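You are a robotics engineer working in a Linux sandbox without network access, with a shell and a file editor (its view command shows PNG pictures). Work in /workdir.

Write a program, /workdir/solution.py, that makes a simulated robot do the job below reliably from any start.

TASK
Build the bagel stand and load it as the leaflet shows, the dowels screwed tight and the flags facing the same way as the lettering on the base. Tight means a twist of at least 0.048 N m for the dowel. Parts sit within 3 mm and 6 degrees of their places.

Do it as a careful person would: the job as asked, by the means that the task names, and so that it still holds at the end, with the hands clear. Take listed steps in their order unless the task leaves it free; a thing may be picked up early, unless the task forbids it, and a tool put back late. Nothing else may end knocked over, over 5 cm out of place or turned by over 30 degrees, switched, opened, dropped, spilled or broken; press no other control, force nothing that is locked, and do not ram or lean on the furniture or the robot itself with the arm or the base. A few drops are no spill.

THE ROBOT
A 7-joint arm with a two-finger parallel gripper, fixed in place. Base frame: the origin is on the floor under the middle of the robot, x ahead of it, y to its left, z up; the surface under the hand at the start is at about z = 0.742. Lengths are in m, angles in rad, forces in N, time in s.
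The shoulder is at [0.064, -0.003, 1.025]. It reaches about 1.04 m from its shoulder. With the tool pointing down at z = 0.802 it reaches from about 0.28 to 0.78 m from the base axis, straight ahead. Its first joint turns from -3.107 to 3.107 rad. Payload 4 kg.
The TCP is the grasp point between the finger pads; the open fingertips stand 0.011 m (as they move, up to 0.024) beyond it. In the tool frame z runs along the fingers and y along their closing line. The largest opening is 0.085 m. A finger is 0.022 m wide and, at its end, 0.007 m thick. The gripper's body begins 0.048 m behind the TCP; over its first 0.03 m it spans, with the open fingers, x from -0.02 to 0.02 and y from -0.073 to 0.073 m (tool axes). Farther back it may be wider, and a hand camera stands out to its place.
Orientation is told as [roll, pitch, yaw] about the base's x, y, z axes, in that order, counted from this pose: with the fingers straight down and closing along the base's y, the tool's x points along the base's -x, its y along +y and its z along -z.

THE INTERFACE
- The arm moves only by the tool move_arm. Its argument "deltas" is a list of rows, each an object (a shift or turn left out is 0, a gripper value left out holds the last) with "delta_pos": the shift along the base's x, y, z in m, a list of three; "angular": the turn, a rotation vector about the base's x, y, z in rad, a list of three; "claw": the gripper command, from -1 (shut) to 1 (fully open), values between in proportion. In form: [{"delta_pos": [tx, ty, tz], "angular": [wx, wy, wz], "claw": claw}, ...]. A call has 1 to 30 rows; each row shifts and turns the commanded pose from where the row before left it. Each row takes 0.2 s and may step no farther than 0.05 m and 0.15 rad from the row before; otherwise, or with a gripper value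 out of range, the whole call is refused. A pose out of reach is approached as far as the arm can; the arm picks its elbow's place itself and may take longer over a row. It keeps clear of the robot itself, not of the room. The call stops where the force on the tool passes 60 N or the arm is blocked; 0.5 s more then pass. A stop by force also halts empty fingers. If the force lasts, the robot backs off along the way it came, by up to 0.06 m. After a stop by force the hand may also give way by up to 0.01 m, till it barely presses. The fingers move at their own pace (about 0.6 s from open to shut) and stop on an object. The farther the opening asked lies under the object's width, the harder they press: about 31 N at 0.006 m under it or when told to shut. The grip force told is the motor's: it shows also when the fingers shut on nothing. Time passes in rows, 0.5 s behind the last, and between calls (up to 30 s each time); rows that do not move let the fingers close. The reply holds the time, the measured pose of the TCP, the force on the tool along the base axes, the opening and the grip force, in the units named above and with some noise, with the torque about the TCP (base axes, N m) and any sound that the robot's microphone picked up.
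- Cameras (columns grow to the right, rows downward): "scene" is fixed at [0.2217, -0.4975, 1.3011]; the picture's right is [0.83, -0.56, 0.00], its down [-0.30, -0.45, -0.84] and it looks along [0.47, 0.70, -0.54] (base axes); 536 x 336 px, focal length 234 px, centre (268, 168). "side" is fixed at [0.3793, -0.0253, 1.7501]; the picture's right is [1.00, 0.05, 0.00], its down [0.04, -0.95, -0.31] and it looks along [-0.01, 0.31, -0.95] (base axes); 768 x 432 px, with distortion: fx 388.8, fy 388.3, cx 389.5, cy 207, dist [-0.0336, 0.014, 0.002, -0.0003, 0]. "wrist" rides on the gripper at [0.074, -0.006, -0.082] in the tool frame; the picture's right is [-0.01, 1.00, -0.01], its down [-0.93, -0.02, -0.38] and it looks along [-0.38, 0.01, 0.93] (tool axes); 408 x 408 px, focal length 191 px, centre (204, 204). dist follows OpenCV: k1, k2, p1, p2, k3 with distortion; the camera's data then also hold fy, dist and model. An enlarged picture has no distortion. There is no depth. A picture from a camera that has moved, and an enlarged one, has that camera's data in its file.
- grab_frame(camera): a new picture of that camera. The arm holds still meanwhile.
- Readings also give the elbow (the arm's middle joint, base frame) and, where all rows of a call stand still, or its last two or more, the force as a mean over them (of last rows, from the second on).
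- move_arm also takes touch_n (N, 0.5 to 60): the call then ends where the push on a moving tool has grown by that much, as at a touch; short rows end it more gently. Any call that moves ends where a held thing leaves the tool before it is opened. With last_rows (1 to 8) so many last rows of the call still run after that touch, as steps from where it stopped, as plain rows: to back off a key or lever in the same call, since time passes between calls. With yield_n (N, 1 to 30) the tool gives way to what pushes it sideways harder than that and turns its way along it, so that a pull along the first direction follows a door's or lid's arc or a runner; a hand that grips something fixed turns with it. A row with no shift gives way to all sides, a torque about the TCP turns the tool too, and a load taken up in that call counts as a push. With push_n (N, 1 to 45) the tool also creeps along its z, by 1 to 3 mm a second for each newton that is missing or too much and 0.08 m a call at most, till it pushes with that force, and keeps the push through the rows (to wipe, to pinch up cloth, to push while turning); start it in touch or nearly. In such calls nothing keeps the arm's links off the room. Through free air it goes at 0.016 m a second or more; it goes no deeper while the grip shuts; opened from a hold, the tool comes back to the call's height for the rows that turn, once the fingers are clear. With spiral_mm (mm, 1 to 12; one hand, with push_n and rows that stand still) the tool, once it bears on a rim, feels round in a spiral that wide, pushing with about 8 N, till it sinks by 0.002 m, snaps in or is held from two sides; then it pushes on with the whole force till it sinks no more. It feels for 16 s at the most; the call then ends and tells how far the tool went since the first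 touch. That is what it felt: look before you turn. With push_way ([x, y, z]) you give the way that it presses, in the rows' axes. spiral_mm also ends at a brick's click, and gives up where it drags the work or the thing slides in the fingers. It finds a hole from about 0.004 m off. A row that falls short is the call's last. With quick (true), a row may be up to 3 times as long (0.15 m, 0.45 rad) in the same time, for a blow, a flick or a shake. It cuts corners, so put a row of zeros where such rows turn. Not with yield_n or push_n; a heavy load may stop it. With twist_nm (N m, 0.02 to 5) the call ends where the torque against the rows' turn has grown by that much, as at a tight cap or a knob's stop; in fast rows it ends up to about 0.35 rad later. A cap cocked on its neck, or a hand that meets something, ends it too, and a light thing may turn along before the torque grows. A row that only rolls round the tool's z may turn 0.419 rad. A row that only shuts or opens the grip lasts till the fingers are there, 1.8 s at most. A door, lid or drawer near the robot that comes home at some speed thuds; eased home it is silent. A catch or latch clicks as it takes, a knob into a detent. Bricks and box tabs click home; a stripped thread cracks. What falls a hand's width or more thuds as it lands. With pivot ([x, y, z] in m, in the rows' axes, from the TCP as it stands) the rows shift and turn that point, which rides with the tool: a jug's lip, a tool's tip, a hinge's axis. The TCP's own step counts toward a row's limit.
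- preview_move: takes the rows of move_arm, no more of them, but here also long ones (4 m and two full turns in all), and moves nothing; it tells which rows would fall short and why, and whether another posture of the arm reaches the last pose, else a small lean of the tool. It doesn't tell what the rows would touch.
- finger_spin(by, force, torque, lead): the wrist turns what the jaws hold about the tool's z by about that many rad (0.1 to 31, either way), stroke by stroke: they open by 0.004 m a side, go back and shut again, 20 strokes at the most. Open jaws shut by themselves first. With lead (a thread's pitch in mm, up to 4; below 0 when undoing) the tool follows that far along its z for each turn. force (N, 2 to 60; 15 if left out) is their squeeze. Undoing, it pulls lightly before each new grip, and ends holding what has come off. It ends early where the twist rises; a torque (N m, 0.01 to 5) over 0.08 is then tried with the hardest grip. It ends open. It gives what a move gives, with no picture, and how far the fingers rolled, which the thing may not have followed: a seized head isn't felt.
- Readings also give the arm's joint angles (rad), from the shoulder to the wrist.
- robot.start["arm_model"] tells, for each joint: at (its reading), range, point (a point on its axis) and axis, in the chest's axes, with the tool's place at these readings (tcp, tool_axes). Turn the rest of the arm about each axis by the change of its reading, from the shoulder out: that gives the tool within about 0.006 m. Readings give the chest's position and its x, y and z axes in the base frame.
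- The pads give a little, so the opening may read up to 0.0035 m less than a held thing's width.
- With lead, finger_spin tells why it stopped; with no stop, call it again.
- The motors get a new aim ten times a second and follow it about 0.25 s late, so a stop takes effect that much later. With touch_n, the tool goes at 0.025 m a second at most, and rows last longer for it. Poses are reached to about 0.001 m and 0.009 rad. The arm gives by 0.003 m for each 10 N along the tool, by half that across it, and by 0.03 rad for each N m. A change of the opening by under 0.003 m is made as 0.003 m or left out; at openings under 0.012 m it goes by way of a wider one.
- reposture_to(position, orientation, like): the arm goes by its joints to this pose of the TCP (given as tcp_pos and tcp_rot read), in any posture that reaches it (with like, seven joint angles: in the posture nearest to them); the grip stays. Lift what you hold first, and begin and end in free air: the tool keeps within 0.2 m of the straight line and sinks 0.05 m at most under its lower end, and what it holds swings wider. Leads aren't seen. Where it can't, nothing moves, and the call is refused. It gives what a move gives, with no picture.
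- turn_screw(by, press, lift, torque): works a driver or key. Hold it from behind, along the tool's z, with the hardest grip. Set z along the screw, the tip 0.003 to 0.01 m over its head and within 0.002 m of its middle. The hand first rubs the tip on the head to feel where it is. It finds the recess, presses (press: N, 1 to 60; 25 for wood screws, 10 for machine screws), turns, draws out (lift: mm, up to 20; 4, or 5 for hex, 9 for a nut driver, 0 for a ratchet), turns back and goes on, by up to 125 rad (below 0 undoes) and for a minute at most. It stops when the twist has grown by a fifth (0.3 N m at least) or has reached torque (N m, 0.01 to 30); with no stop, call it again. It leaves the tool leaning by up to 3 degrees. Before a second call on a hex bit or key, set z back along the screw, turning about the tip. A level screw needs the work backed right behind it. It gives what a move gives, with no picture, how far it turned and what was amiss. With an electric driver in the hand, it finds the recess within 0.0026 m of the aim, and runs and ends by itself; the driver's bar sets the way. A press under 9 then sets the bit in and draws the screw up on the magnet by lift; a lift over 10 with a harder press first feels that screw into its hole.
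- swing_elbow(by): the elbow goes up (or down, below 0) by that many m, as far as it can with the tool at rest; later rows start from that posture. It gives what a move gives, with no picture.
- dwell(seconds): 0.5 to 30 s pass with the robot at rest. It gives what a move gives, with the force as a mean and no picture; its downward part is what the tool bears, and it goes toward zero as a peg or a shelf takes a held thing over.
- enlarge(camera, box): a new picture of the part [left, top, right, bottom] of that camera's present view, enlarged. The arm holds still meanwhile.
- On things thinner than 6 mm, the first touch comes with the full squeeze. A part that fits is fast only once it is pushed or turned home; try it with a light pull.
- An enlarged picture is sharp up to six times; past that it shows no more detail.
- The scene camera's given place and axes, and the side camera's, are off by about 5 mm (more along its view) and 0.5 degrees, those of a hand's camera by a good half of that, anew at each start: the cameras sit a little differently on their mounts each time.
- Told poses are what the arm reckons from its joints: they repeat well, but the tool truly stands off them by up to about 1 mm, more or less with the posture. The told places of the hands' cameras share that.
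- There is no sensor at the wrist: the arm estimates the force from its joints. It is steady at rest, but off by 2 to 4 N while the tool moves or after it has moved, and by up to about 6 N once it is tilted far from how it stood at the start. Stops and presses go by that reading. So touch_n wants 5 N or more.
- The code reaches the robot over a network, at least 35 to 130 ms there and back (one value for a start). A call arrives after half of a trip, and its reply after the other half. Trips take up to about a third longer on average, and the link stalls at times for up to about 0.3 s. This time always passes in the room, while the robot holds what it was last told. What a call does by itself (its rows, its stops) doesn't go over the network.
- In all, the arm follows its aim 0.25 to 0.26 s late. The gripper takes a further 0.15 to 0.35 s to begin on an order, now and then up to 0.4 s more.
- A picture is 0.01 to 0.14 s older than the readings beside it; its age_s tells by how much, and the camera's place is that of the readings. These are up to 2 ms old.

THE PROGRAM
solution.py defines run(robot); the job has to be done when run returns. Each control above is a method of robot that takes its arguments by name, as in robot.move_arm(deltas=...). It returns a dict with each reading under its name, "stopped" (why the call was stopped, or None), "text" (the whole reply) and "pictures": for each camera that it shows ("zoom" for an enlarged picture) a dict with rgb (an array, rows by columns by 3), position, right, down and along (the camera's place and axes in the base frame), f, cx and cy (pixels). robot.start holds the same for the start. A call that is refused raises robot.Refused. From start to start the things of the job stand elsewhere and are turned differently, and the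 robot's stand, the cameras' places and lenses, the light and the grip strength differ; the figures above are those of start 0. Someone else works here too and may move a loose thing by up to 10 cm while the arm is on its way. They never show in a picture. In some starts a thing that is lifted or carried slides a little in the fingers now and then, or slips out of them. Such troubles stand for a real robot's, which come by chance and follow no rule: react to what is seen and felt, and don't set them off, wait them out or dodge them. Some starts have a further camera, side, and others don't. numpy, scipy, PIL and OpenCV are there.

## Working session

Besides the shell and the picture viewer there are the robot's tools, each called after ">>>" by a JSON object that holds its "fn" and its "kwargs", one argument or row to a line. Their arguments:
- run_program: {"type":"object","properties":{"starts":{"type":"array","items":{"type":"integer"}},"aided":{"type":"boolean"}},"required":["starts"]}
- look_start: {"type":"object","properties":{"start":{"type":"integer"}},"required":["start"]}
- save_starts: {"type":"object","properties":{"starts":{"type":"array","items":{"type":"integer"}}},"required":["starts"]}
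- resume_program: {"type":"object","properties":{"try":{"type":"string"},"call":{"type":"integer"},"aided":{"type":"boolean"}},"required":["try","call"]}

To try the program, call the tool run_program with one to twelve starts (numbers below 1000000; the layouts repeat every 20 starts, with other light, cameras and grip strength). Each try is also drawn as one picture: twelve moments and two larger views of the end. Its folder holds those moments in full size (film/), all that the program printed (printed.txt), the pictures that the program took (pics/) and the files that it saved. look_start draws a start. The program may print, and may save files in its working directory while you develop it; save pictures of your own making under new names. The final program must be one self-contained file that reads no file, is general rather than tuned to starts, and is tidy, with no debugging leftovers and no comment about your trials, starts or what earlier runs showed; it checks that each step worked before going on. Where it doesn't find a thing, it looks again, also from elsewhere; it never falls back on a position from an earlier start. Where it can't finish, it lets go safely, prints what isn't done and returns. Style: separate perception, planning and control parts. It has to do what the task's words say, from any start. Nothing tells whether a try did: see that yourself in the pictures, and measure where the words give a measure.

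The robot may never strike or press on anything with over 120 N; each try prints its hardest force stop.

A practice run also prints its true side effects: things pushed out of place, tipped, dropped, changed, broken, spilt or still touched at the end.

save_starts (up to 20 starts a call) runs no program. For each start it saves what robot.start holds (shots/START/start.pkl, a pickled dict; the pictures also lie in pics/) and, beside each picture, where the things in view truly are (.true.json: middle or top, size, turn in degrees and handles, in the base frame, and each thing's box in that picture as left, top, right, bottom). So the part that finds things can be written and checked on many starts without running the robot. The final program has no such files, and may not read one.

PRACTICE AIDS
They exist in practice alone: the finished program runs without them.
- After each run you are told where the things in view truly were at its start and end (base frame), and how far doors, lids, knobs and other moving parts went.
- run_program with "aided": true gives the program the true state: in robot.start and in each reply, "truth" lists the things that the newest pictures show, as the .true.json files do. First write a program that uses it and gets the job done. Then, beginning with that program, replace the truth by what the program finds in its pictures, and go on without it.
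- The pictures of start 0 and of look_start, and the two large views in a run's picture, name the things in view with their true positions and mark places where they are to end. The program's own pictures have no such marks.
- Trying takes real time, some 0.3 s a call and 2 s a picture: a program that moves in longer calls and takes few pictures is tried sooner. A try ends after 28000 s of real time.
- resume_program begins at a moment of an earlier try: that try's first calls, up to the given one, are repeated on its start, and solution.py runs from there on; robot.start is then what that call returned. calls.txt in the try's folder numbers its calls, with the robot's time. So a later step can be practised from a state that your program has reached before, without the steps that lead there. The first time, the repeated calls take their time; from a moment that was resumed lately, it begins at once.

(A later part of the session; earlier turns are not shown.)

>>> {"fn": "run_program", "kwargs": {
  "starts": [73,75,79,66,67,68]
}}

```text
start 73: the program ran to its end; ended at 1496 s after 625 calls; force stops 0; side effects: none; picture: runs/053_start73/film.png
truly, at the start (base frame, m): collar middle [0.657, 0.28, 0.752], turned 53.0 degrees; plain mini bagel middle [0.256, 0.396, 0.755], turned -179.0 degrees; plain mini bagel middle [0.483, 0.278, 0.755], turned -140.0 degrees; plain mini bagel middle [0.122, 0.581, 0.755], turned 98.0 degrees; plain flag middle [0.743, 0.345, 0.768], turned -36.0 degrees; collar middle [0.2, 0.454, 0.752], turned 138.0 degrees; cocoa mini bagel middle [0.517, 0.105, 0.755], turned 12.0 degrees; cocoa mini bagel middle [0.293, 0.454, 0.755], turned -99.0 degrees; green tea flag middle [0.709, 0.215, 0.768],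 turned 5.0 degrees; collar middle [0.424, 0.182, 0.752], turned -91.0 degrees; green tea mini bagel middle [0.554, 0.205, 0.755], turned 96.0 degrees; green tea mini bagel middle [0.54, 0.467, 0.755], turned -162.0 degrees; green tea mini bagel middle [0.336, 0.312, 0.755], turned 145.0 degrees; cocoa flag middle [0.542, 0.306, 0.768], turned 2.0 degrees; dowel middle [0.245, 0.695, 0.818], turned -127.0 degrees; dowel middle [0.284, 0.664, 0.818], turned -127.0 degrees
truly, at the end (base frame, m): collar middle [0.422, 0.388, 0.779], turned 75.0 degrees; plain mini bagel middle [0.417, 0.555, 0.797], turned 153.0 degrees; plain mini bagel middle [0.417, 0.555, 0.819], turned 163.0 degrees; plain mini bagel middle [0.417, 0.555, 0.84], turned -5.0 degrees; plain flag middle [0.417, 0.555, 0.905], turned -88.0 degrees; collar middle [0.419, 0.472, 0.779], turned 35.0 degrees; cocoa mini bagel middle [0.42, 0.471, 0.797], turned 41.0 degrees; cocoa mini bagel middle [0.42, 0.471, 0.819], turned -127.0 degrees; green tea flag middle [0.42, 0.471, 0.905], turned 92.0 degrees; collar middle [0.416, 0.555, 0.779], turned -60.0 degrees; green tea mini bagel middle [0.424, 0.388, 0.819], turned 126.0 degrees; green tea mini bagel middle [0.423, 0.388, 0.84], turned 140.0 degrees; green tea mini bagel middle [0.423, 0.389, 0.797], turned -169.0 degrees; cocoa flag middle [0.422, 0.388, 0.905], turned 93.0 degrees; dowel middle [0.423, 0.388, 0.829], turned 175.0 degrees; dowel middle [0.419, 0.471, 0.829], turned -168.0 degrees
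The stand is built and loaded.
done 17 cpu 75

start 75: the program ran to its end; ended at 1524 s after 655 calls; force stops 0; side effects: none; picture: runs/053_start75/film.png
truly, at the start (base frame, m): collar middle [0.628, 0.224, 0.74], turned -24.0 degrees; plain mini bagel middle [0.462, 0.181, 0.743], turned 39.0 degrees; plain mini bagel middle [0.174, 0.345, 0.743], turned -42.0 degrees; plain mini bagel middle [0.177, 0.496, 0.743], turned -82.0 degrees; plain flag middle [0.711, 0.444, 0.757], turned -99.0 degrees; collar middle [0.391, 0.142, 0.74], turned -90.0 degrees; cocoa mini bagel middle [0.443, 0.541, 0.743], turned -65.0 degrees; cocoa mini bagel middle [0.314, 0.298, 0.743], turned -128.0 degrees; green tea flag middle [0.504, 0.5, 0.757], turned 9.0 degrees; collar middle [0.319, 0.555, 0.74], turned -87.0 degrees; green tea mini bagel middle [0.511, 0.082, 0.743], turned -153.0 degrees; green tea mini bagel middle [0.085, 0.536, 0.743], turned 5.0 degrees; green tea mini bagel middle [0.576, 0.275, 0.743], turned -121.0 degrees; cocoa flag middle [0.645, 0.326, 0.757], turned 171.0 degrees; dowel middle [0.272, 0.69, 0.808], turned -132.0 degrees; dowel middle [0.303, 0.657, 0.808], turned -132.0 degrees
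truly, at the end (base frame, m): collar middle [0.386, 0.429, 0.769], turned 67.0 degrees; plain mini bagel middle [0.303, 0.448, 0.787], turned 100.0 degrees; plain mini bagel middle [0.302, 0.448, 0.831], turned -100.0 degrees; plain mini bagel middle [0.303, 0.45, 0.809], turned -111.0 degrees; plain flag middle [0.302, 0.449, 0.898], turned -14.0 degrees; collar middle [0.302, 0.448, 0.769], turned -102.0 degrees; cocoa mini bagel middle [0.386, 0.429, 0.809], turned 26.0 degrees; cocoa mini bagel middle [0.385, 0.429, 0.787], turned -157.0 degrees; green tea flag middle [0.386, 0.429, 0.898], turned -13.0 degrees; collar middle [0.469, 0.409, 0.769], turned -56.0 degrees; green tea mini bagel middle [0.47, 0.409, 0.787], turned -45.0 degrees; green tea mini bagel middle [0.471, 0.409, 0.809], turned -40.0 degrees; green tea mini bagel middle [0.47, 0.408, 0.831], turned -104.0 degrees; cocoa flag middle [0.47, 0.409, 0.898], turned 167.0 degrees; dowel middle [0.47, 0.409, 0.82], turned 83.0 degrees; dowel middle [0.386, 0.429, 0.82], turned 104.0 degrees
The stand is built and loaded.
done 17 cpu 84

start 79: the program ran to its end; ended at 1456 s after 613 calls; force stops 0; side effects: none; picture: runs/053_start79/film.png
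truly, at the start (base frame, m): collar middle [0.274, 0.373, 0.74], turned 70.0 degrees; plain mini bagel middle [0.494, 0.033, 0.743], turned -2.0 degrees; plain mini bagel middle [0.197, 0.545, 0.743], turned -143.0 degrees; plain mini bagel middle [0.452, 0.147, 0.743], turned -59.0 degrees; plain flag middle [0.583, 0.415, 0.758], turned 58.0 degrees; collar middle [0.098, 0.459, 0.74], turned 88.0 degrees; cocoa mini bagel middle [0.336, 0.209, 0.743], turned -51.0 degrees; cocoa mini bagel middle [0.195, 0.448, 0.743], turned -6.0 degrees; green tea flag middle [0.575, 0.307, 0.758], turned -147.0 degrees; collar middle [0.553, 0.133, 0.74], turned 1.0 degrees; green tea mini bagel middle [0.521, 0.446, 0.743], turned -155.0 degrees; green tea mini bagel middle [0.547, 0.25, 0.743], turned -111.0 degrees; green tea mini bagel middle [0.117, 0.639, 0.743], turned 53.0 degrees; cocoa flag middle [0.658, 0.267, 0.758], turned -37.0 degrees; dowel middle [0.228, 0.678, 0.81], turned -117.0 degrees; dowel middle [0.271, 0.656, 0.81], turned -117.0 degrees
truly, at the end (base frame, m): collar middle [0.368, 0.522, 0.769], turned -13.0 degrees; plain mini bagel middle [0.368, 0.522, 0.811], turned 63.0 degrees; plain mini bagel middle [0.368, 0.522, 0.833], turned 162.0 degrees; plain mini bagel middle [0.369, 0.522, 0.788], turned -10.0 degrees; plain flag middle [0.368, 0.523, 0.901], turned 112.0 degrees; collar middle [0.401, 0.44, 0.769], turned -24.0 degrees; cocoa mini bagel middle [0.4, 0.441, 0.788], turned 3.0 degrees; cocoa mini bagel middle [0.401, 0.44, 0.811], turned -105.0 degrees; green tea flag middle [0.401, 0.44, 0.901], turned -66.0 degrees; collar middle [0.434, 0.359, 0.769], turned 37.0 degrees; green tea mini bagel middle [0.434, 0.359, 0.833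], turned 137.0 degrees; green tea mini bagel middle [0.433, 0.359, 0.788], turned -89.0 degrees; green tea mini bagel middle [0.434, 0.359, 0.811], turned 12.0 degrees; cocoa flag middle [0.433, 0.36, 0.901], turned -68.0 degrees; dowel middle [0.433, 0.359, 0.822], turned 43.0 degrees; dowel middle [0.401, 0.44, 0.822], turned 53.0 degrees
The stand is built and loaded.
done 17 cpu 84

start 66: the program ran to its end; ended at 1596 s after 662 calls; force stops 0; side effects: none; picture: runs/053_start66/film.png
truly, at the start (base frame, m): collar middle [0.43, 0.585, 0.746], turned -32.0 degrees; plain mini bagel middle [0.573, 0.339, 0.749], turned -94.0 degrees; plain mini bagel middle [0.315, 0.305, 0.749], turned 136.0 degrees; plain mini bagel middle [0.464, 0.294, 0.749], turned -44.0 degrees; plain flag middle [0.498, 0.51, 0.764], turned -45.0 degrees; collar middle [0.159, 0.667, 0.746], turned 151.0 degrees; cocoa mini bagel middle [0.198, 0.393, 0.749], turned 121.0 degrees; cocoa mini bagel middle [0.146, 0.473, 0.749], turned -144.0 degrees; green tea flag middle [0.546, 0.254, 0.764], turned 75.0 degrees; collar middle [0.475, 0.161, 0.746], turned 139.0 degrees; green tea mini bagel middle [0.367, 0.172, 0.749], turned 18.0 degrees; green tea mini bagel middle [0.211, 0.567, 0.749], turned -21.0 degrees; green tea mini bagel middle [0.088, 0.424, 0.749], turned 143.0 degrees; cocoa flag middle [0.551, 0.458, 0.764], turned 85.0 degrees; dowel middle [0.293, 0.708, 0.819], turned -127.0 degrees; dowel middle [0.334, 0.677, 0.819], turned -127.0 degrees
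truly, at the end (base frame, m): collar middle [0.415, 0.384, 0.776], turned 31.0 degrees; plain mini bagel middle [0.28, 0.511, 0.844], turned 12.0 degrees; plain mini bagel middle [0.28, 0.511, 0.796], turned 94.0 degrees; plain mini bagel middle [0.28, 0.511, 0.82], turned -87.0 degrees; plain flag middle [0.28, 0.511, 0.915], turned -43.0 degrees; collar middle [0.348, 0.448, 0.776], turned 122.0 degrees; cocoa mini bagel middle [0.348, 0.448, 0.796], turned 46.0 degrees; cocoa mini bagel middle [0.349, 0.448, 0.82], turned 142.0 degrees; green tea flag middle [0.348, 0.448, 0.915], turned 136.0 degrees; collar middle [0.28, 0.51, 0.776], turned -148.0 degrees; green tea mini bagel middle [0.414, 0.384, 0.796], turned -26.0 degrees; green tea mini bagel middle [0.416, 0.385, 0.844], turned 52.0 degrees; green tea mini bagel middle [0.415, 0.384, 0.82], turned 44.0 degrees; cocoa flag middle [0.415, 0.384, 0.915], turned 136.0 degrees; dowel middle [0.415, 0.384, 0.832], turned -42.0 degrees; dowel middle [0.348, 0.447, 0.832], turned 16.0 degrees
The stand is built and loaded.
done 17 cpu 80

start 67: the program ran to its end; ended at 1665 s after 747 calls; force stops 0; side effects: none; picture: runs/053_start67/film.png
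truly, at the start (base frame, m): collar middle [0.131, 0.455, 0.744], turned -138.0 degrees; plain mini bagel middle [0.222, 0.58, 0.748], turned 123.0 degrees; plain mini bagel middle [0.082, 0.598, 0.748], turned -172.0 degrees; plain mini bagel middle [0.035, 0.533, 0.748], turned -16.0 degrees; plain flag middle [0.497, 0.496, 0.761], turned 129.0 degrees; collar middle [0.648, 0.227, 0.744], turned 121.0 degrees; cocoa mini bagel middle [0.443, 0.214, 0.748], turned 130.0 degrees; cocoa mini bagel middle [0.739, 0.333, 0.748], turned -174.0 degrees; cocoa flag middle [0.568, 0.404, 0.761], turned 71.0 degrees; collar middle [0.433, 0.483, 0.744], turned -69.0 degrees; green tea mini bagel middle [0.553, 0.135, 0.748], turned 3.0 degrees; green tea mini bagel middle [0.503, 0.072, 0.748], turned 38.0 degrees; green tea mini bagel middle [0.256, 0.4, 0.748], turned -162.0 degrees; green tea flag middle [0.342, 0.188, 0.761], turned -87.0 degrees; dowel middle [0.23, 0.697, 0.811], turned -144.0 degrees; dowel middle [0.257, 0.663, 0.811], turned -144.0 degrees
truly, at the end (base frame, m): collar middle [0.313, 0.471, 0.772], turned 150.0 degrees; plain mini bagel middle [0.313, 0.471, 0.834], turned 91.0 degrees; plain mini bagel middle [0.313, 0.471, 0.812], turned 112.0 degrees; plain mini bagel middle [0.313, 0.471, 0.791], turned -77.0 degrees; plain flag middle [0.312, 0.471, 0.9], turned 136.0 degrees; collar middle [0.436, 0.354, 0.772], turned 137.0 degrees; cocoa mini bagel middle [0.374, 0.413, 0.791], turned -170.0 degrees; cocoa mini bagel middle [0.374, 0.413, 0.812], turned -160.0 degrees; cocoa flag middle [0.374, 0.413, 0.9], turned 137.0 degrees; collar middle [0.373, 0.413, 0.772], turned -91.0 degrees; green tea mini bagel middle [0.434, 0.354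, 0.834], turned 21.0 degrees; green tea mini bagel middle [0.436, 0.355, 0.812], turned 175.0 degrees; green tea mini bagel middle [0.436, 0.356, 0.791], turned -115.0 degrees; green tea flag middle [0.435, 0.355, 0.9], turned -43.0 degrees; dowel middle [0.435, 0.354, 0.823], turned 168.0 degrees; dowel middle [0.374, 0.413, 0.823], turned -166.0 degrees
The stand is built and loaded.
done 17 cpu 108 [221] SETBACK take the part isn't in the hand; [651] take stopped in row 7: the held thing left th  ; [651] SETBACK take the part isn't in the hand

start 68: the program ran to its end; ended at 2776 s after 1197 calls; force stops 0; side effects: none; picture: runs/053_start68/film.png
truly, at the start (base frame, m): collar middle [0.118, 0.583, 0.752], turned 2.0 degrees; plain mini bagel middle [0.643, 0.195, 0.756], turned 48.0 degrees; plain mini bagel middle [0.226, 0.39, 0.756], turned -39.0 degrees; plain mini bagel middle [0.556, 0.061, 0.756], turned 134.0 degrees; plain flag middle [0.697, 0.336, 0.77], turned -165.0 degrees; collar middle [0.366, 0.238, 0.752], turned -146.0 degrees; cocoa mini bagel middle [0.305, 0.344, 0.756], turned -146.0 degrees; cocoa mini bagel middle [0.479, 0.72, 0.756], turned -147.0 degrees; green tea flag middle [0.524, 0.488, 0.77], turned 27.0 degrees; collar middle [0.21, 0.523, 0.752], turned -112.0 degrees; green tea mini bagel middle [0.654, 0.398, 0.756], turned 158.0 degrees; green tea mini bagel middle [0.493, 0.193, 0.756], turned 173.0 degrees; green tea mini bagel middle [0.465, 0.574, 0.756], turned 130.0 degrees; cocoa flag middle [0.534, 0.251, 0.77], turned 111.0 degrees; dowel middle [0.291, 0.675, 0.822], turned -132.0 degrees; dowel middle [0.328, 0.638, 0.822], turned -132.0 degrees
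truly, at the end (base frame, m): collar middle [0.448, 0.324, 0.782], turned -43.0 degrees; plain mini bagel middle [0.643, 0.195, 0.756], turned 48.0 degrees; plain mini bagel middle [0.355, 0.474, 0.801], turned -126.0 degrees; plain mini bagel middle [0.556, 0.061, 0.756], turned 134.0 degrees; plain flag middle [0.697, 0.336, 0.77], turned -165.0 degrees; collar middle [0.402, 0.399, 0.782], turned -83.0 degrees; cocoa mini bagel middle [0.402, 0.399, 0.801], turned -114.0 degrees; cocoa mini bagel middle [0.402, 0.4, 0.823], turned -147.0 degrees; green tea flag middle [0.524, 0.488, 0.77], turned 27.0 degrees; collar middle [0.354, 0.475, 0.782], turned 178.0 degrees; green tea mini bagel middle [0.654, 0.398, 0.756], turned 158.0 degrees; green tea mini bagel middle [0.448, 0.325, 0.801], turned -113.0 degrees; green tea mini bagel middle [0.449, 0.325, 0.823], turned 102.0 degrees; cocoa flag middle [0.534, 0.251, 0.77], turned 111.0 degrees; dowel middle [0.448, 0.324, 0.834], turned -95.0 degrees; dowel middle [0.401, 0.399, 0.834], turned -82.0 degrees
Stopped because no part for the next step is found within the hand's reach. Not done: golden bagel on the left, golden bagel on the left, lime bagel on the right, yellow flag on the left, green flag on the middle, red flag on the right.
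done 11 cpu 322 K fetch no part for the next step is found within the hand's reach; [806] SETBACK fetch no part for the next step is found within the hand's reach; [937] REARRANGE bagel False; [937] SETBACK fetch no part for the next step is found within the hand's reach; [1062] SETBACK fetch no part for the next step is found within the hand's reach; [1195] SETBACK fetch no part for the next step is found within the hand's reach; [1195] SETBACK persist no part for the next step is found within the hand's reach
```

```bash
cd /workdir && ls && wc -l src/* && cat dev/lg.sh && dev/lg.sh 053_start68 'NOTE|LOOSE|STRAYS|CHOSE|SETBACK|REARR' 400 | tail -60
```

```text
dev
old
pics
runs
shots
solution.py
src
start0
v
   331 src/1_geometry.py
   762 src/2_perception.py
   734 src/3_planning.py
   709 src/4_control.py
  2536 total
#!/bin/sh
# compact log: run pattern
grep -E "$2" /workdir/runs/$1/log.txt | sed -E 's/ q \[[^]]*\]//; s/move_arm //; s/\[ +/[/g; s/ +\]/]/g; s/  +/ /g; s/\{.by.: 28[^}]*\}//; s/the twist at the wrist rose to the/TW/' | cut -c1-${3:-150}
[354] CHOSE collar white [0.1171 0.583 0.7522] m 0.96 tilt 0.00 lean 0.65 w 0.053 op 0.067 skew 0.0
[382] STRAYS [('golden', '0.61', [0.291, 0.66, 0.765], 73)]
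[382] NOTE REARRANGE bagel False
[412] CHOSE bagel brown [0.3042 0.3442 0.7549] m 0.90 tilt 0.00 lean 0.65 w 0.058 op 0.072 skew 0.0
[437] STRAYS [('golden', '0.55', [0.335, 0.631, 0.763], 60)]
[437] NOTE REARRANGE bagel False
[474] CHOSE bagel golden [0.2247 0.3897 0.7552] m 0.96 tilt 0.00 lean 0.65 w 0.058 op 0.072 skew 0.0
[528] CHOSE bagel lime [0.4923 0.1934 0.755] m 1.00 tilt 0.00 lean 0.65 w 0.058 op 0.072 skew 0.0
[551] STRAYS []
[588] CHOSE bagel lime [0.4643 0.5743 0.755] m 1.00 tilt 0.00 lean 0.65 w 0.058 op 0.072 skew 0.0
[646] CHOSE bagel brown [0.4775 0.7208 0.7549] m 1.00 tilt 0.00 lean 0.65 w 0.058 op 0.072 skew 0.0
[665] NOTE SETBACK fetch no part for the next step is found within the hand's reach
[680] LOOSE [('lime', 0.97), ('red', 0.96), ('green', 0.94), ('yellow', 0.88), ('golden', 0.65)]
[686] STRAYS [('golden', '0.65', [0.555, 0.061, 0.755], 0)]
[701] STRAYS [('golden', '0.65', [0.555, 0.061, 0.755], 0)]
[717] STRAYS [('golden', '0.65', [0.555, 0.061, 0.755], 0), ('golden', '0.56', [0.345, 0.608, 0.761], 79)]
[735] STRAYS [('golden', '0.56', [0.345, 0.608, 0.761], 79)]
[746] STRAYS []
[746] NOTE SETBACK fetch no part for the next step is found within the hand's reach
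[761] LOOSE [('red', 0.97), ('lime', 0.91), ('green', 0.89), ('yellow', 0.83)]
[774] STRAYS [('golden', '0.56', [0.314, 0.638, 0.767], 78)]
[781] STRAYS [('golden', '0.78', [0.432, 0.255, 0.812], 106), ('golden', '0.56', [0.314, 0.638, 0.767], 78)]
[799] STRAYS [('golden', '0.56', [0.314, 0.638, 0.767], 78)]
[806] STRAYS []
[806] NOTE SETBACK fetch no part for the next step is found within the hand's reach
[822] LOOSE [('lime', 1.0), ('red', 0.98), ('green', 0.91), ('yellow', 0.9)]
[837] STRAYS [('golden', '0.56', [0.345, 0.612, 0.766], 74)]
[849] STRAYS [('golden', '0.56', [0.345, 0.612, 0.766], 74)]
[861] STRAYS [('golden', '0.56', [0.345, 0.612, 0.766], 74)]
[869] STRAYS [('golden', '0.56', [0.345, 0.612, 0.766], 74)]
[882] STRAYS [('golden', '0.56', [0.345, 0.612, 0.766], 74)]
[888] STRAYS [('golden', '0.56', [0.345, 0.612, 0.766], 74)]
[912] STRAYS [('golden', '0.56', [0.345, 0.612, 0.766], 74)]
[937] STRAYS [('golden', '0.56', [0.311, 0.653, 0.765], 55)]
[937] NOTE REARRANGE bagel False
[937] NOTE SETBACK fetch no part for the next step is found within the hand's reach
[952] LOOSE [('red', 0.97), ('lime', 0.97), ('green', 0.93), ('yellow', 0.86), ('golden', 0.56)]
[962] STRAYS []
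[977] STRAYS []
[983] STRAYS []
[996] STRAYS []
[1002] STRAYS []
[1017] STRAYS []
[1023] STRAYS []
[1037] STRAYS []
[1050] STRAYS []
[1062] NOTE SETBACK fetch no part for the next step is found within the hand's reach
[1077] LOOSE [('red', 0.98), ('lime', 0.9), ('green', 0.86), ('yellow', 0.84)]
[1090] STRAYS []
[1096] STRAYS []
[1110] STRAYS [('golden', '0.61', [0.346, 0.608, 0.767], 78)]
[1124] STRAYS [('golden', '0.61', [0.346, 0.608, 0.767], 78)]
[1132] STRAYS [('golden', '0.61', [0.346, 0.608, 0.767], 78)]
[1144] STRAYS [('golden', '0.61', [0.346, 0.608, 0.767], 78)]
[1152] STRAYS [('golden', '0.61', [0.346, 0.608, 0.767], 78)]
[1165] STRAYS [('golden', '0.65', [0.555, 0.061, 0.755], 0), ('golden', '0.61', [0.346, 0.608, 0.767], 78)]
[1184] STRAYS [('golden', '0.61', [0.346, 0.608, 0.767], 78)]
[1195] STRAYS []
[1195] NOTE SETBACK fetch no part for the next step is found within the hand's reach
[1195] NOTE SETBACK persist no part for the next step is found within the hand's reach
```

```bash
cd /workdir && cat runs/053_start68/printed.txt | tail -20; ls runs/053_start68; ls runs/053_start68/pics | tail -40
```

```text
Stopped because no part for the next step is found within the hand's reach. Not done: golden bagel on the left, golden bagel on the left, lime bagel on the right, yellow flag on the left, green flag on the middle, red flag on the right.
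done 11 cpu 322 K fetch no part for the next step is found within the hand's reach; [806] SETBACK fetch no part for the next step is found within the hand's reach; [937] REARRANGE bagel False; [937] SETBACK fetch no part for the next step is found within the hand's reach; [1062] SETBACK fetch no part for the next step is found within the hand's reach; [1195] SETBACK fetch no part for the next step is found within the hand's reach; [1195] SETBACK persist no part for the next step is found within the hand's reach
calls.txt
d.pkl
film
film.png
log.txt
pics
printed.txt
solution.py
x.pkl
957_zoom.json
957_zoom.png
959_zoom.json
959_zoom.png
961_zoom.json
961_zoom.png
963_zoom.json
963_zoom.png
965_zoom.json
965_zoom.png
968_zoom.json
968_zoom.png
970_zoom.json
970_zoom.png
975_zoom.json
975_zoom.png
977_zoom.json
977_zoom.png
979_zoom.json
979_zoom.png
981_zoom.json
981_zoom.png
983_zoom.json
983_zoom.png
988_zoom.json
988_zoom.png
990_zoom.json
990_zoom.png
992_zoom.json
992_zoom.png
993_zoom.json
993_zoom.png
995_zoom.json
995_zoom.png
996_zoom.json
996_zoom.png
998_zoom.json
998_zoom.png
999_zoom.json
999_zoom.png
```

```bash
cd /workdir && cat src/1_geometry.py
```

```text
"""Build the bagel stand and load it as its leaflet shows.

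The file has four parts: geometry (frames and the shapes of things), perception
(pictures to poses), planning (poses to grasps and paths) and control (the job).
Poses are 4 x 4 matrices in the base frame; units are m, rad and N.
"""
import copy
import itertools
from contextlib import contextmanager, suppress
from dataclasses import dataclass, field, replace
from functools import cache, cached_property

import cv2
import numpy as np
from scipy.ndimage import maximum_filter
from scipy.optimize import least_squares
from scipy.spatial import ConvexHull
from scipy.spatial.transform import Rotation
from scipy.stats.qmc import Halton

# ======================================================================== geometry

UP = np.array([0.0, 0.0, 1.0])
inverse = np.linalg.inv
norm = np.linalg.norm


def unit(v):
    return v / np.maximum(norm(v, axis=-1, keepdims=True), 1e-12)


def wrap(angle, period=2 * np.pi):
    return (angle + period / 2) % period - period / 2


def toward(angle):
    """The level unit vector with this bearing."""
    return np.array([np.cos(angle), np.sin(angle), 0.0])


def bearing(v):
    return np.arctan2(v[1], v[0])


def angle_between(a, b):
    return np.arctan2(norm(np.cross(a, b)), a @ b)


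def turn(rotation_vector):
    return cv2.Rodrigues(np.asarray(rotation_vector, float))[0]


def turn_vector(axes):
    return Rotation.from_matrix(axes).as_rotvec()


def pose_of(position=(0, 0, 0), axes=np.eye(3)):
    pose = np.eye(4)
    pose[:3, :3], pose[:3, 3] = axes, position
    return pose


def upright(position, yaw=0.0):
    return pose_of(position, turn(yaw * UP))


def shifted(pose, shift):
    return pose_of(pose[:3, 3] + shift, pose[:3, :3])


def apply(pose, points):
    return np.asarray(points, float) @ pose[:3, :3].T + pose[:3, 3]


def tilt_of(pose):
    return angle_between(pose[:3, 2], UP)


def level_distance(a, b):
    return norm(a[:2, 3] - b[:2, 3])


def is_near(a, b, distance, angle):
    return norm((a - b)[:3, 3]) < distance and norm(turn_vector(a[:3, :3].T @ b[:3, :3])) < angle


def circle(radius, z, count=32):
    angles = np.arange(count) * 2 * np.pi / count
    return np.column_stack([radius * np.cos(angles), radius * np.sin(angles), np.full(count, z)])


def lathe(*profile):
    """Points on a solid of revolution whose profile is given as (radius, z) pairs."""
    return np.vstack([circle(radius, z) for radius, z in profile])


def corners(*spans):
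    return np.array(list(itertools.product(*spans)), float)


@dataclass
class Solid:
    """A box with rounded upright edges; with the greatest rounding, a cylinder."""
    pose: np.ndarray
    half: np.ndarray
    rounding: float = 0.0

    def distance(self, points):
        """Signed distance of points from the surface."""
        local = np.abs((points - self.pose[:3, 3]) @ self.pose[:3, :3]) - self.half
        across = self._corner(local[..., 0] + self.rounding, local[..., 1] + self.rounding)
        return self._corner(across - self.rounding, local[..., 2])

    def shrunk(self, by):
        return Solid(self.pose, np.maximum(self.half - by, 0), max(self.rounding - by, 0))

    @staticmethod
    def _corner(a, b):
        return np.hypot(np.maximum(a, 0), np.maximum(b, 0)) + np.minimum(np.maximum(a, b), 0)


def block(length, width, bottom, top):
    return Solid(pose_of((bottom + top) / 2 * UP), np.array([length, width, top - bottom]) / 2)


def cylinder(radius, bottom, top):
    return replace(block(2 * radius, 2 * radius, bottom, top), rounding=radius)


# ---- The kit, at its nominal size. Each part's z runs up its axis as it sits in the stand.

PITCH = 0.09
BASE_LENGTH, BASE_WIDTH, BASE_HEIGHT, INSERT_RADIUS = 0.27, 0.095, 0.030, 0.004
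DOWEL_RADIUS, POST_HEIGHT, STUD_RADIUS, STUD_LENGTH = 0.006, 0.135, 0.003, 0.012
THREAD_LEAD_MM, THREAD_TRAVEL = 1.0, 0.004
RACK_FLOOR, RACK_RADIUS, CUP_HEIGHT, CUP_RADIUS = 0.006, 0.03, 0.034, 0.016
COLLAR_RADIUS, COLLAR_HEIGHT, COLLAR_BORE, COLLAR_CHAMFER = 0.027, 0.016, 0.0066, 0.002
BAGEL_RADIUS, BAGEL_HEIGHT, BAGEL_BORE = 0.0296, 0.023, 0.0092
SOCKET_RADIUS, SOCKET_HEIGHT, SOCKET_DEPTH = 0.013, 0.022, 0.018
PLATE_WIDTH, PLATE_HEIGHT, PLATE_THICKNESS = 0.05, 0.03, 0.004
FALLEN_TILT = dict(dowel=np.pi / 2, collar=np.pi, bagel=np.pi, flag=1.92)


@dataclass
class Shape:
    """A thing's form: convex pieces and sharp rims to see it by, solids to keep clear of."""
    pieces: list
    solids: list
    rims: list = field(default_factory=list)
    bore: float = 0.0

    def scaled(self, k):
        solids = [Solid(pose_of(s.pose[:3, 3] * k), s.half * k, s.rounding * k)
                  for s in self.solids]
        return Shape([p * k for p in self.pieces], solids, [r * k for r in self.rims],
                     self.bore * k)

    @cached_property
    def points(self):
        return np.vstack(self.pieces)

    @property
    def bottom(self):
        return self.points[:, 2].min()

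    @property
    def height(self):
        return np.ptp(self.points[:, 2])

    @property
    def middle(self):
        return (self.bottom + self.height / 2) * UP

    def distance(self, points):
        outer = np.min([solid.distance(points) for solid in self.solids], axis=0)
        return np.maximum(outer, self.bore - norm(points[:, :2], axis=1)) if self.bore else outer

    def solids_at(self, pose):
        return [replace(solid, pose=pose @ solid.pose) for solid in self.solids]


def base_shape():
    """Origin: the middle hole. The lettering is on the side toward -y."""
    x, y = np.array([-0.5, 0.5]) * BASE_LENGTH, np.array([-0.5, 0.5]) * BASE_WIDTH
    return Shape([corners(x, y, (-BASE_HEIGHT, 0))],
                 [block(BASE_LENGTH, BASE_WIDTH, -BASE_HEIGHT, 0)], [corners(x, y, (0,))])


def dowel_shape():
    """Origin: the middle of its top."""
    shaft = lathe((DOWEL_RADIUS, -POST_HEIGHT), (DOWEL_RADIUS, -0.005), (0.004, 0))
    foot = -POST_HEIGHT - STUD_LENGTH
    stud = lathe((STUD_RADIUS, -POST_HEIGHT), (STUD_RADIUS, foot + 0.001), (0.002, foot))
    return Shape([shaft, stud], [cylinder(DOWEL_RADIUS, -POST_HEIGHT, 0)])


def collar_shape():
    """Origin: its middle."""
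    top = COLLAR_HEIGHT / 2
    rims = [circle(COLLAR_RADIUS, top), circle(COLLAR_BORE + COLLAR_CHAMFER, top),
            circle(COLLAR_BORE, top - COLLAR_CHAMFER)]
    return Shape([lathe((COLLAR_RADIUS, -top), (COLLAR_RADIUS, top))],
                 [cylinder(COLLAR_RADIUS, -top, top)], rims, COLLAR_BORE)


def bagel_shape():
    """Origin: its middle."""
    top, tube = BAGEL_HEIGHT / 2, (BAGEL_RADIUS - BAGEL_BORE) / 2
    loop = circle(1, 0, 20)[:, [0, 2, 1]]
    section = np.sign(loop) * np.abs(loop) ** 0.85 * [tube, 0, top] + [BAGEL_BORE + tube, 0, 0]
    sections = [section @ turn(a * UP).T for a in np.linspace(0, 2 * np.pi, 25)]
    return Shape([np.vstack(pair) for pair in zip(sections, sections[1:])],
                 [cylinder(BAGEL_RADIUS, -top, top)], bore=BAGEL_BORE)


def flag_shape():
    """Origin: where the plate meets the socket. The plate runs along x."""
    x, y = np.array([-0.5, 0.5]) * PLATE_WIDTH, np.array([-0.5, 0.5]) * PLATE_THICKNESS
    socket = lathe((SOCKET_RADIUS, -SOCKET_HEIGHT), (SOCKET_RADIUS, 0))
    return Shape([socket, corners(x, y, (0, PLATE_HEIGHT))],
                 [cylinder(SOCKET_RADIUS, -SOCKET_HEIGHT, 0),
                  block(PLATE_WIDTH, PLATE_THICKNESS, 0, PLATE_HEIGHT)])


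def kit_shapes(scale):
    makers = dict(base=base_shape, dowel=dowel_shape, collar=collar_shape, bagel=bagel_shape,
                  flag=flag_shape)
    return {kind: make().scaled(scale) for kind, make in makers.items()}


@dataclass(eq=False)
class Thing:
    """A shape at a pose. Below the height hidden_under, it is inside something else.

    A stray is a part that has left its first place, and so may lie any way up.
    """
    kind: str
    colour: str
    shape: Shape
    pose: np.ndarray
    match: float = 0.0
    hidden_under: float = 0.0
    stray: bool = False

    @property
    def is_ring(self):
        return self.shape.bore > 0

    @property
    def position(self):
        return self.pose[:3, 3]

    @property
    def points(self):
        return apply(self.pose, self.shape.points)

    @property
    def middle(self):
        return apply(self.pose, self.shape.middle)

    @property
    def spine(self):
        """Points along its axis, from its foot to its top."""
        heights = self.shape.bottom + np.linspace(0, self.shape.height, 13)
        return apply(self.pose, np.outer(heights, UP))

    @property
    def body(self):
        """Points that stand for all the room that it takes up."""
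        return np.vstack([self.points, self.spine])

    @property
    def pieces(self):
        return [apply(self.pose, piece) for piece in self.shape.pieces]

    @property
    def solids(self):
        return self.shape.solids_at(self.pose)

    def at(self, pose):
        return replace(self, pose=pose)

    def spun(self, angle):
        """The thing turned about its own axis."""
        return self.at(self.pose @ upright((0, 0, 0), angle))

    def resting(self, spot, axes=np.eye(3)):
        """The thing with these axes, its middle over a spot and its lowest point level with it."""
        place = spot - axes @ self.shape.middle
        return self.at(pose_of([*place[:2], spot[2] - (self.shape.points @ axes[2]).min()], axes))

    def overturned(self):
        """The thing with its top and its foot exchanged."""
        return self.at(self.pose @ pose_of(2 * self.shape.middle, turn([0, np.pi, 0])))


# ---- The hand, in the tool frame. The camera stands out toward +x.

MAX_OPENING, PAD_HALF_WIDTH, PAD_LENGTH = 0.085, 0.011, 0.0375


def hand_axes(heading, lean=0.0):
    """Tool axes with the camera's side toward heading and the fingers leaning out that way."""
    x = np.cos(lean) * toward(heading) + np.sin(lean) * UP
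    z = np.sin(lean) * toward(heading) - np.cos(lean) * UP
    return np.column_stack([x, toward(heading - np.pi / 2), z])


def finger_reach(opening):
    """How far the fingertips stand beyond the TCP; they swing forward as they shut."""
    return np.interp(opening, [0.0, 0.02, 0.035, 0.052, 0.07, MAX_OPENING],
                     [0.024, 0.0238, 0.0227, 0.0203, 0.0161, 0.011])


def finger_pieces(opening):
    """Convex pieces of both fingers with their links, each as the corners of a sheared box."""
    tip, inner, pad = finger_reach(opening), opening / 2, (-PAD_HALF_WIDTH, PAD_HALF_WIDTH)
    root = tip - PAD_LENGTH

    def link(x, near, near_z, far, far_z):
        return np.array([(a, y[k], z) for a in (-x, x) for k in (0, 1)
                         for y, z in ((far, far_z), (near, near_z))])

    finger = [corners(pad, (inner, inner + 0.007), (root, tip)),
              corners(pad, (inner + 0.007, inner + 0.014), (root, tip - 0.004)),
              link(0.015, (inner, inner + 0.016), root, (inner, inner + 0.033), root - 0.01),
              link(0.019, (inner, inner + 0.033), root - 0.01, (0.01, 0.066 + inner / 6), -0.085)]
    return finger + [piece * [1, -1, 1] for piece in finger]


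PALM = corners((-0.02, 0.02), (-0.03, 0.03), (-0.1, -0.048))
```

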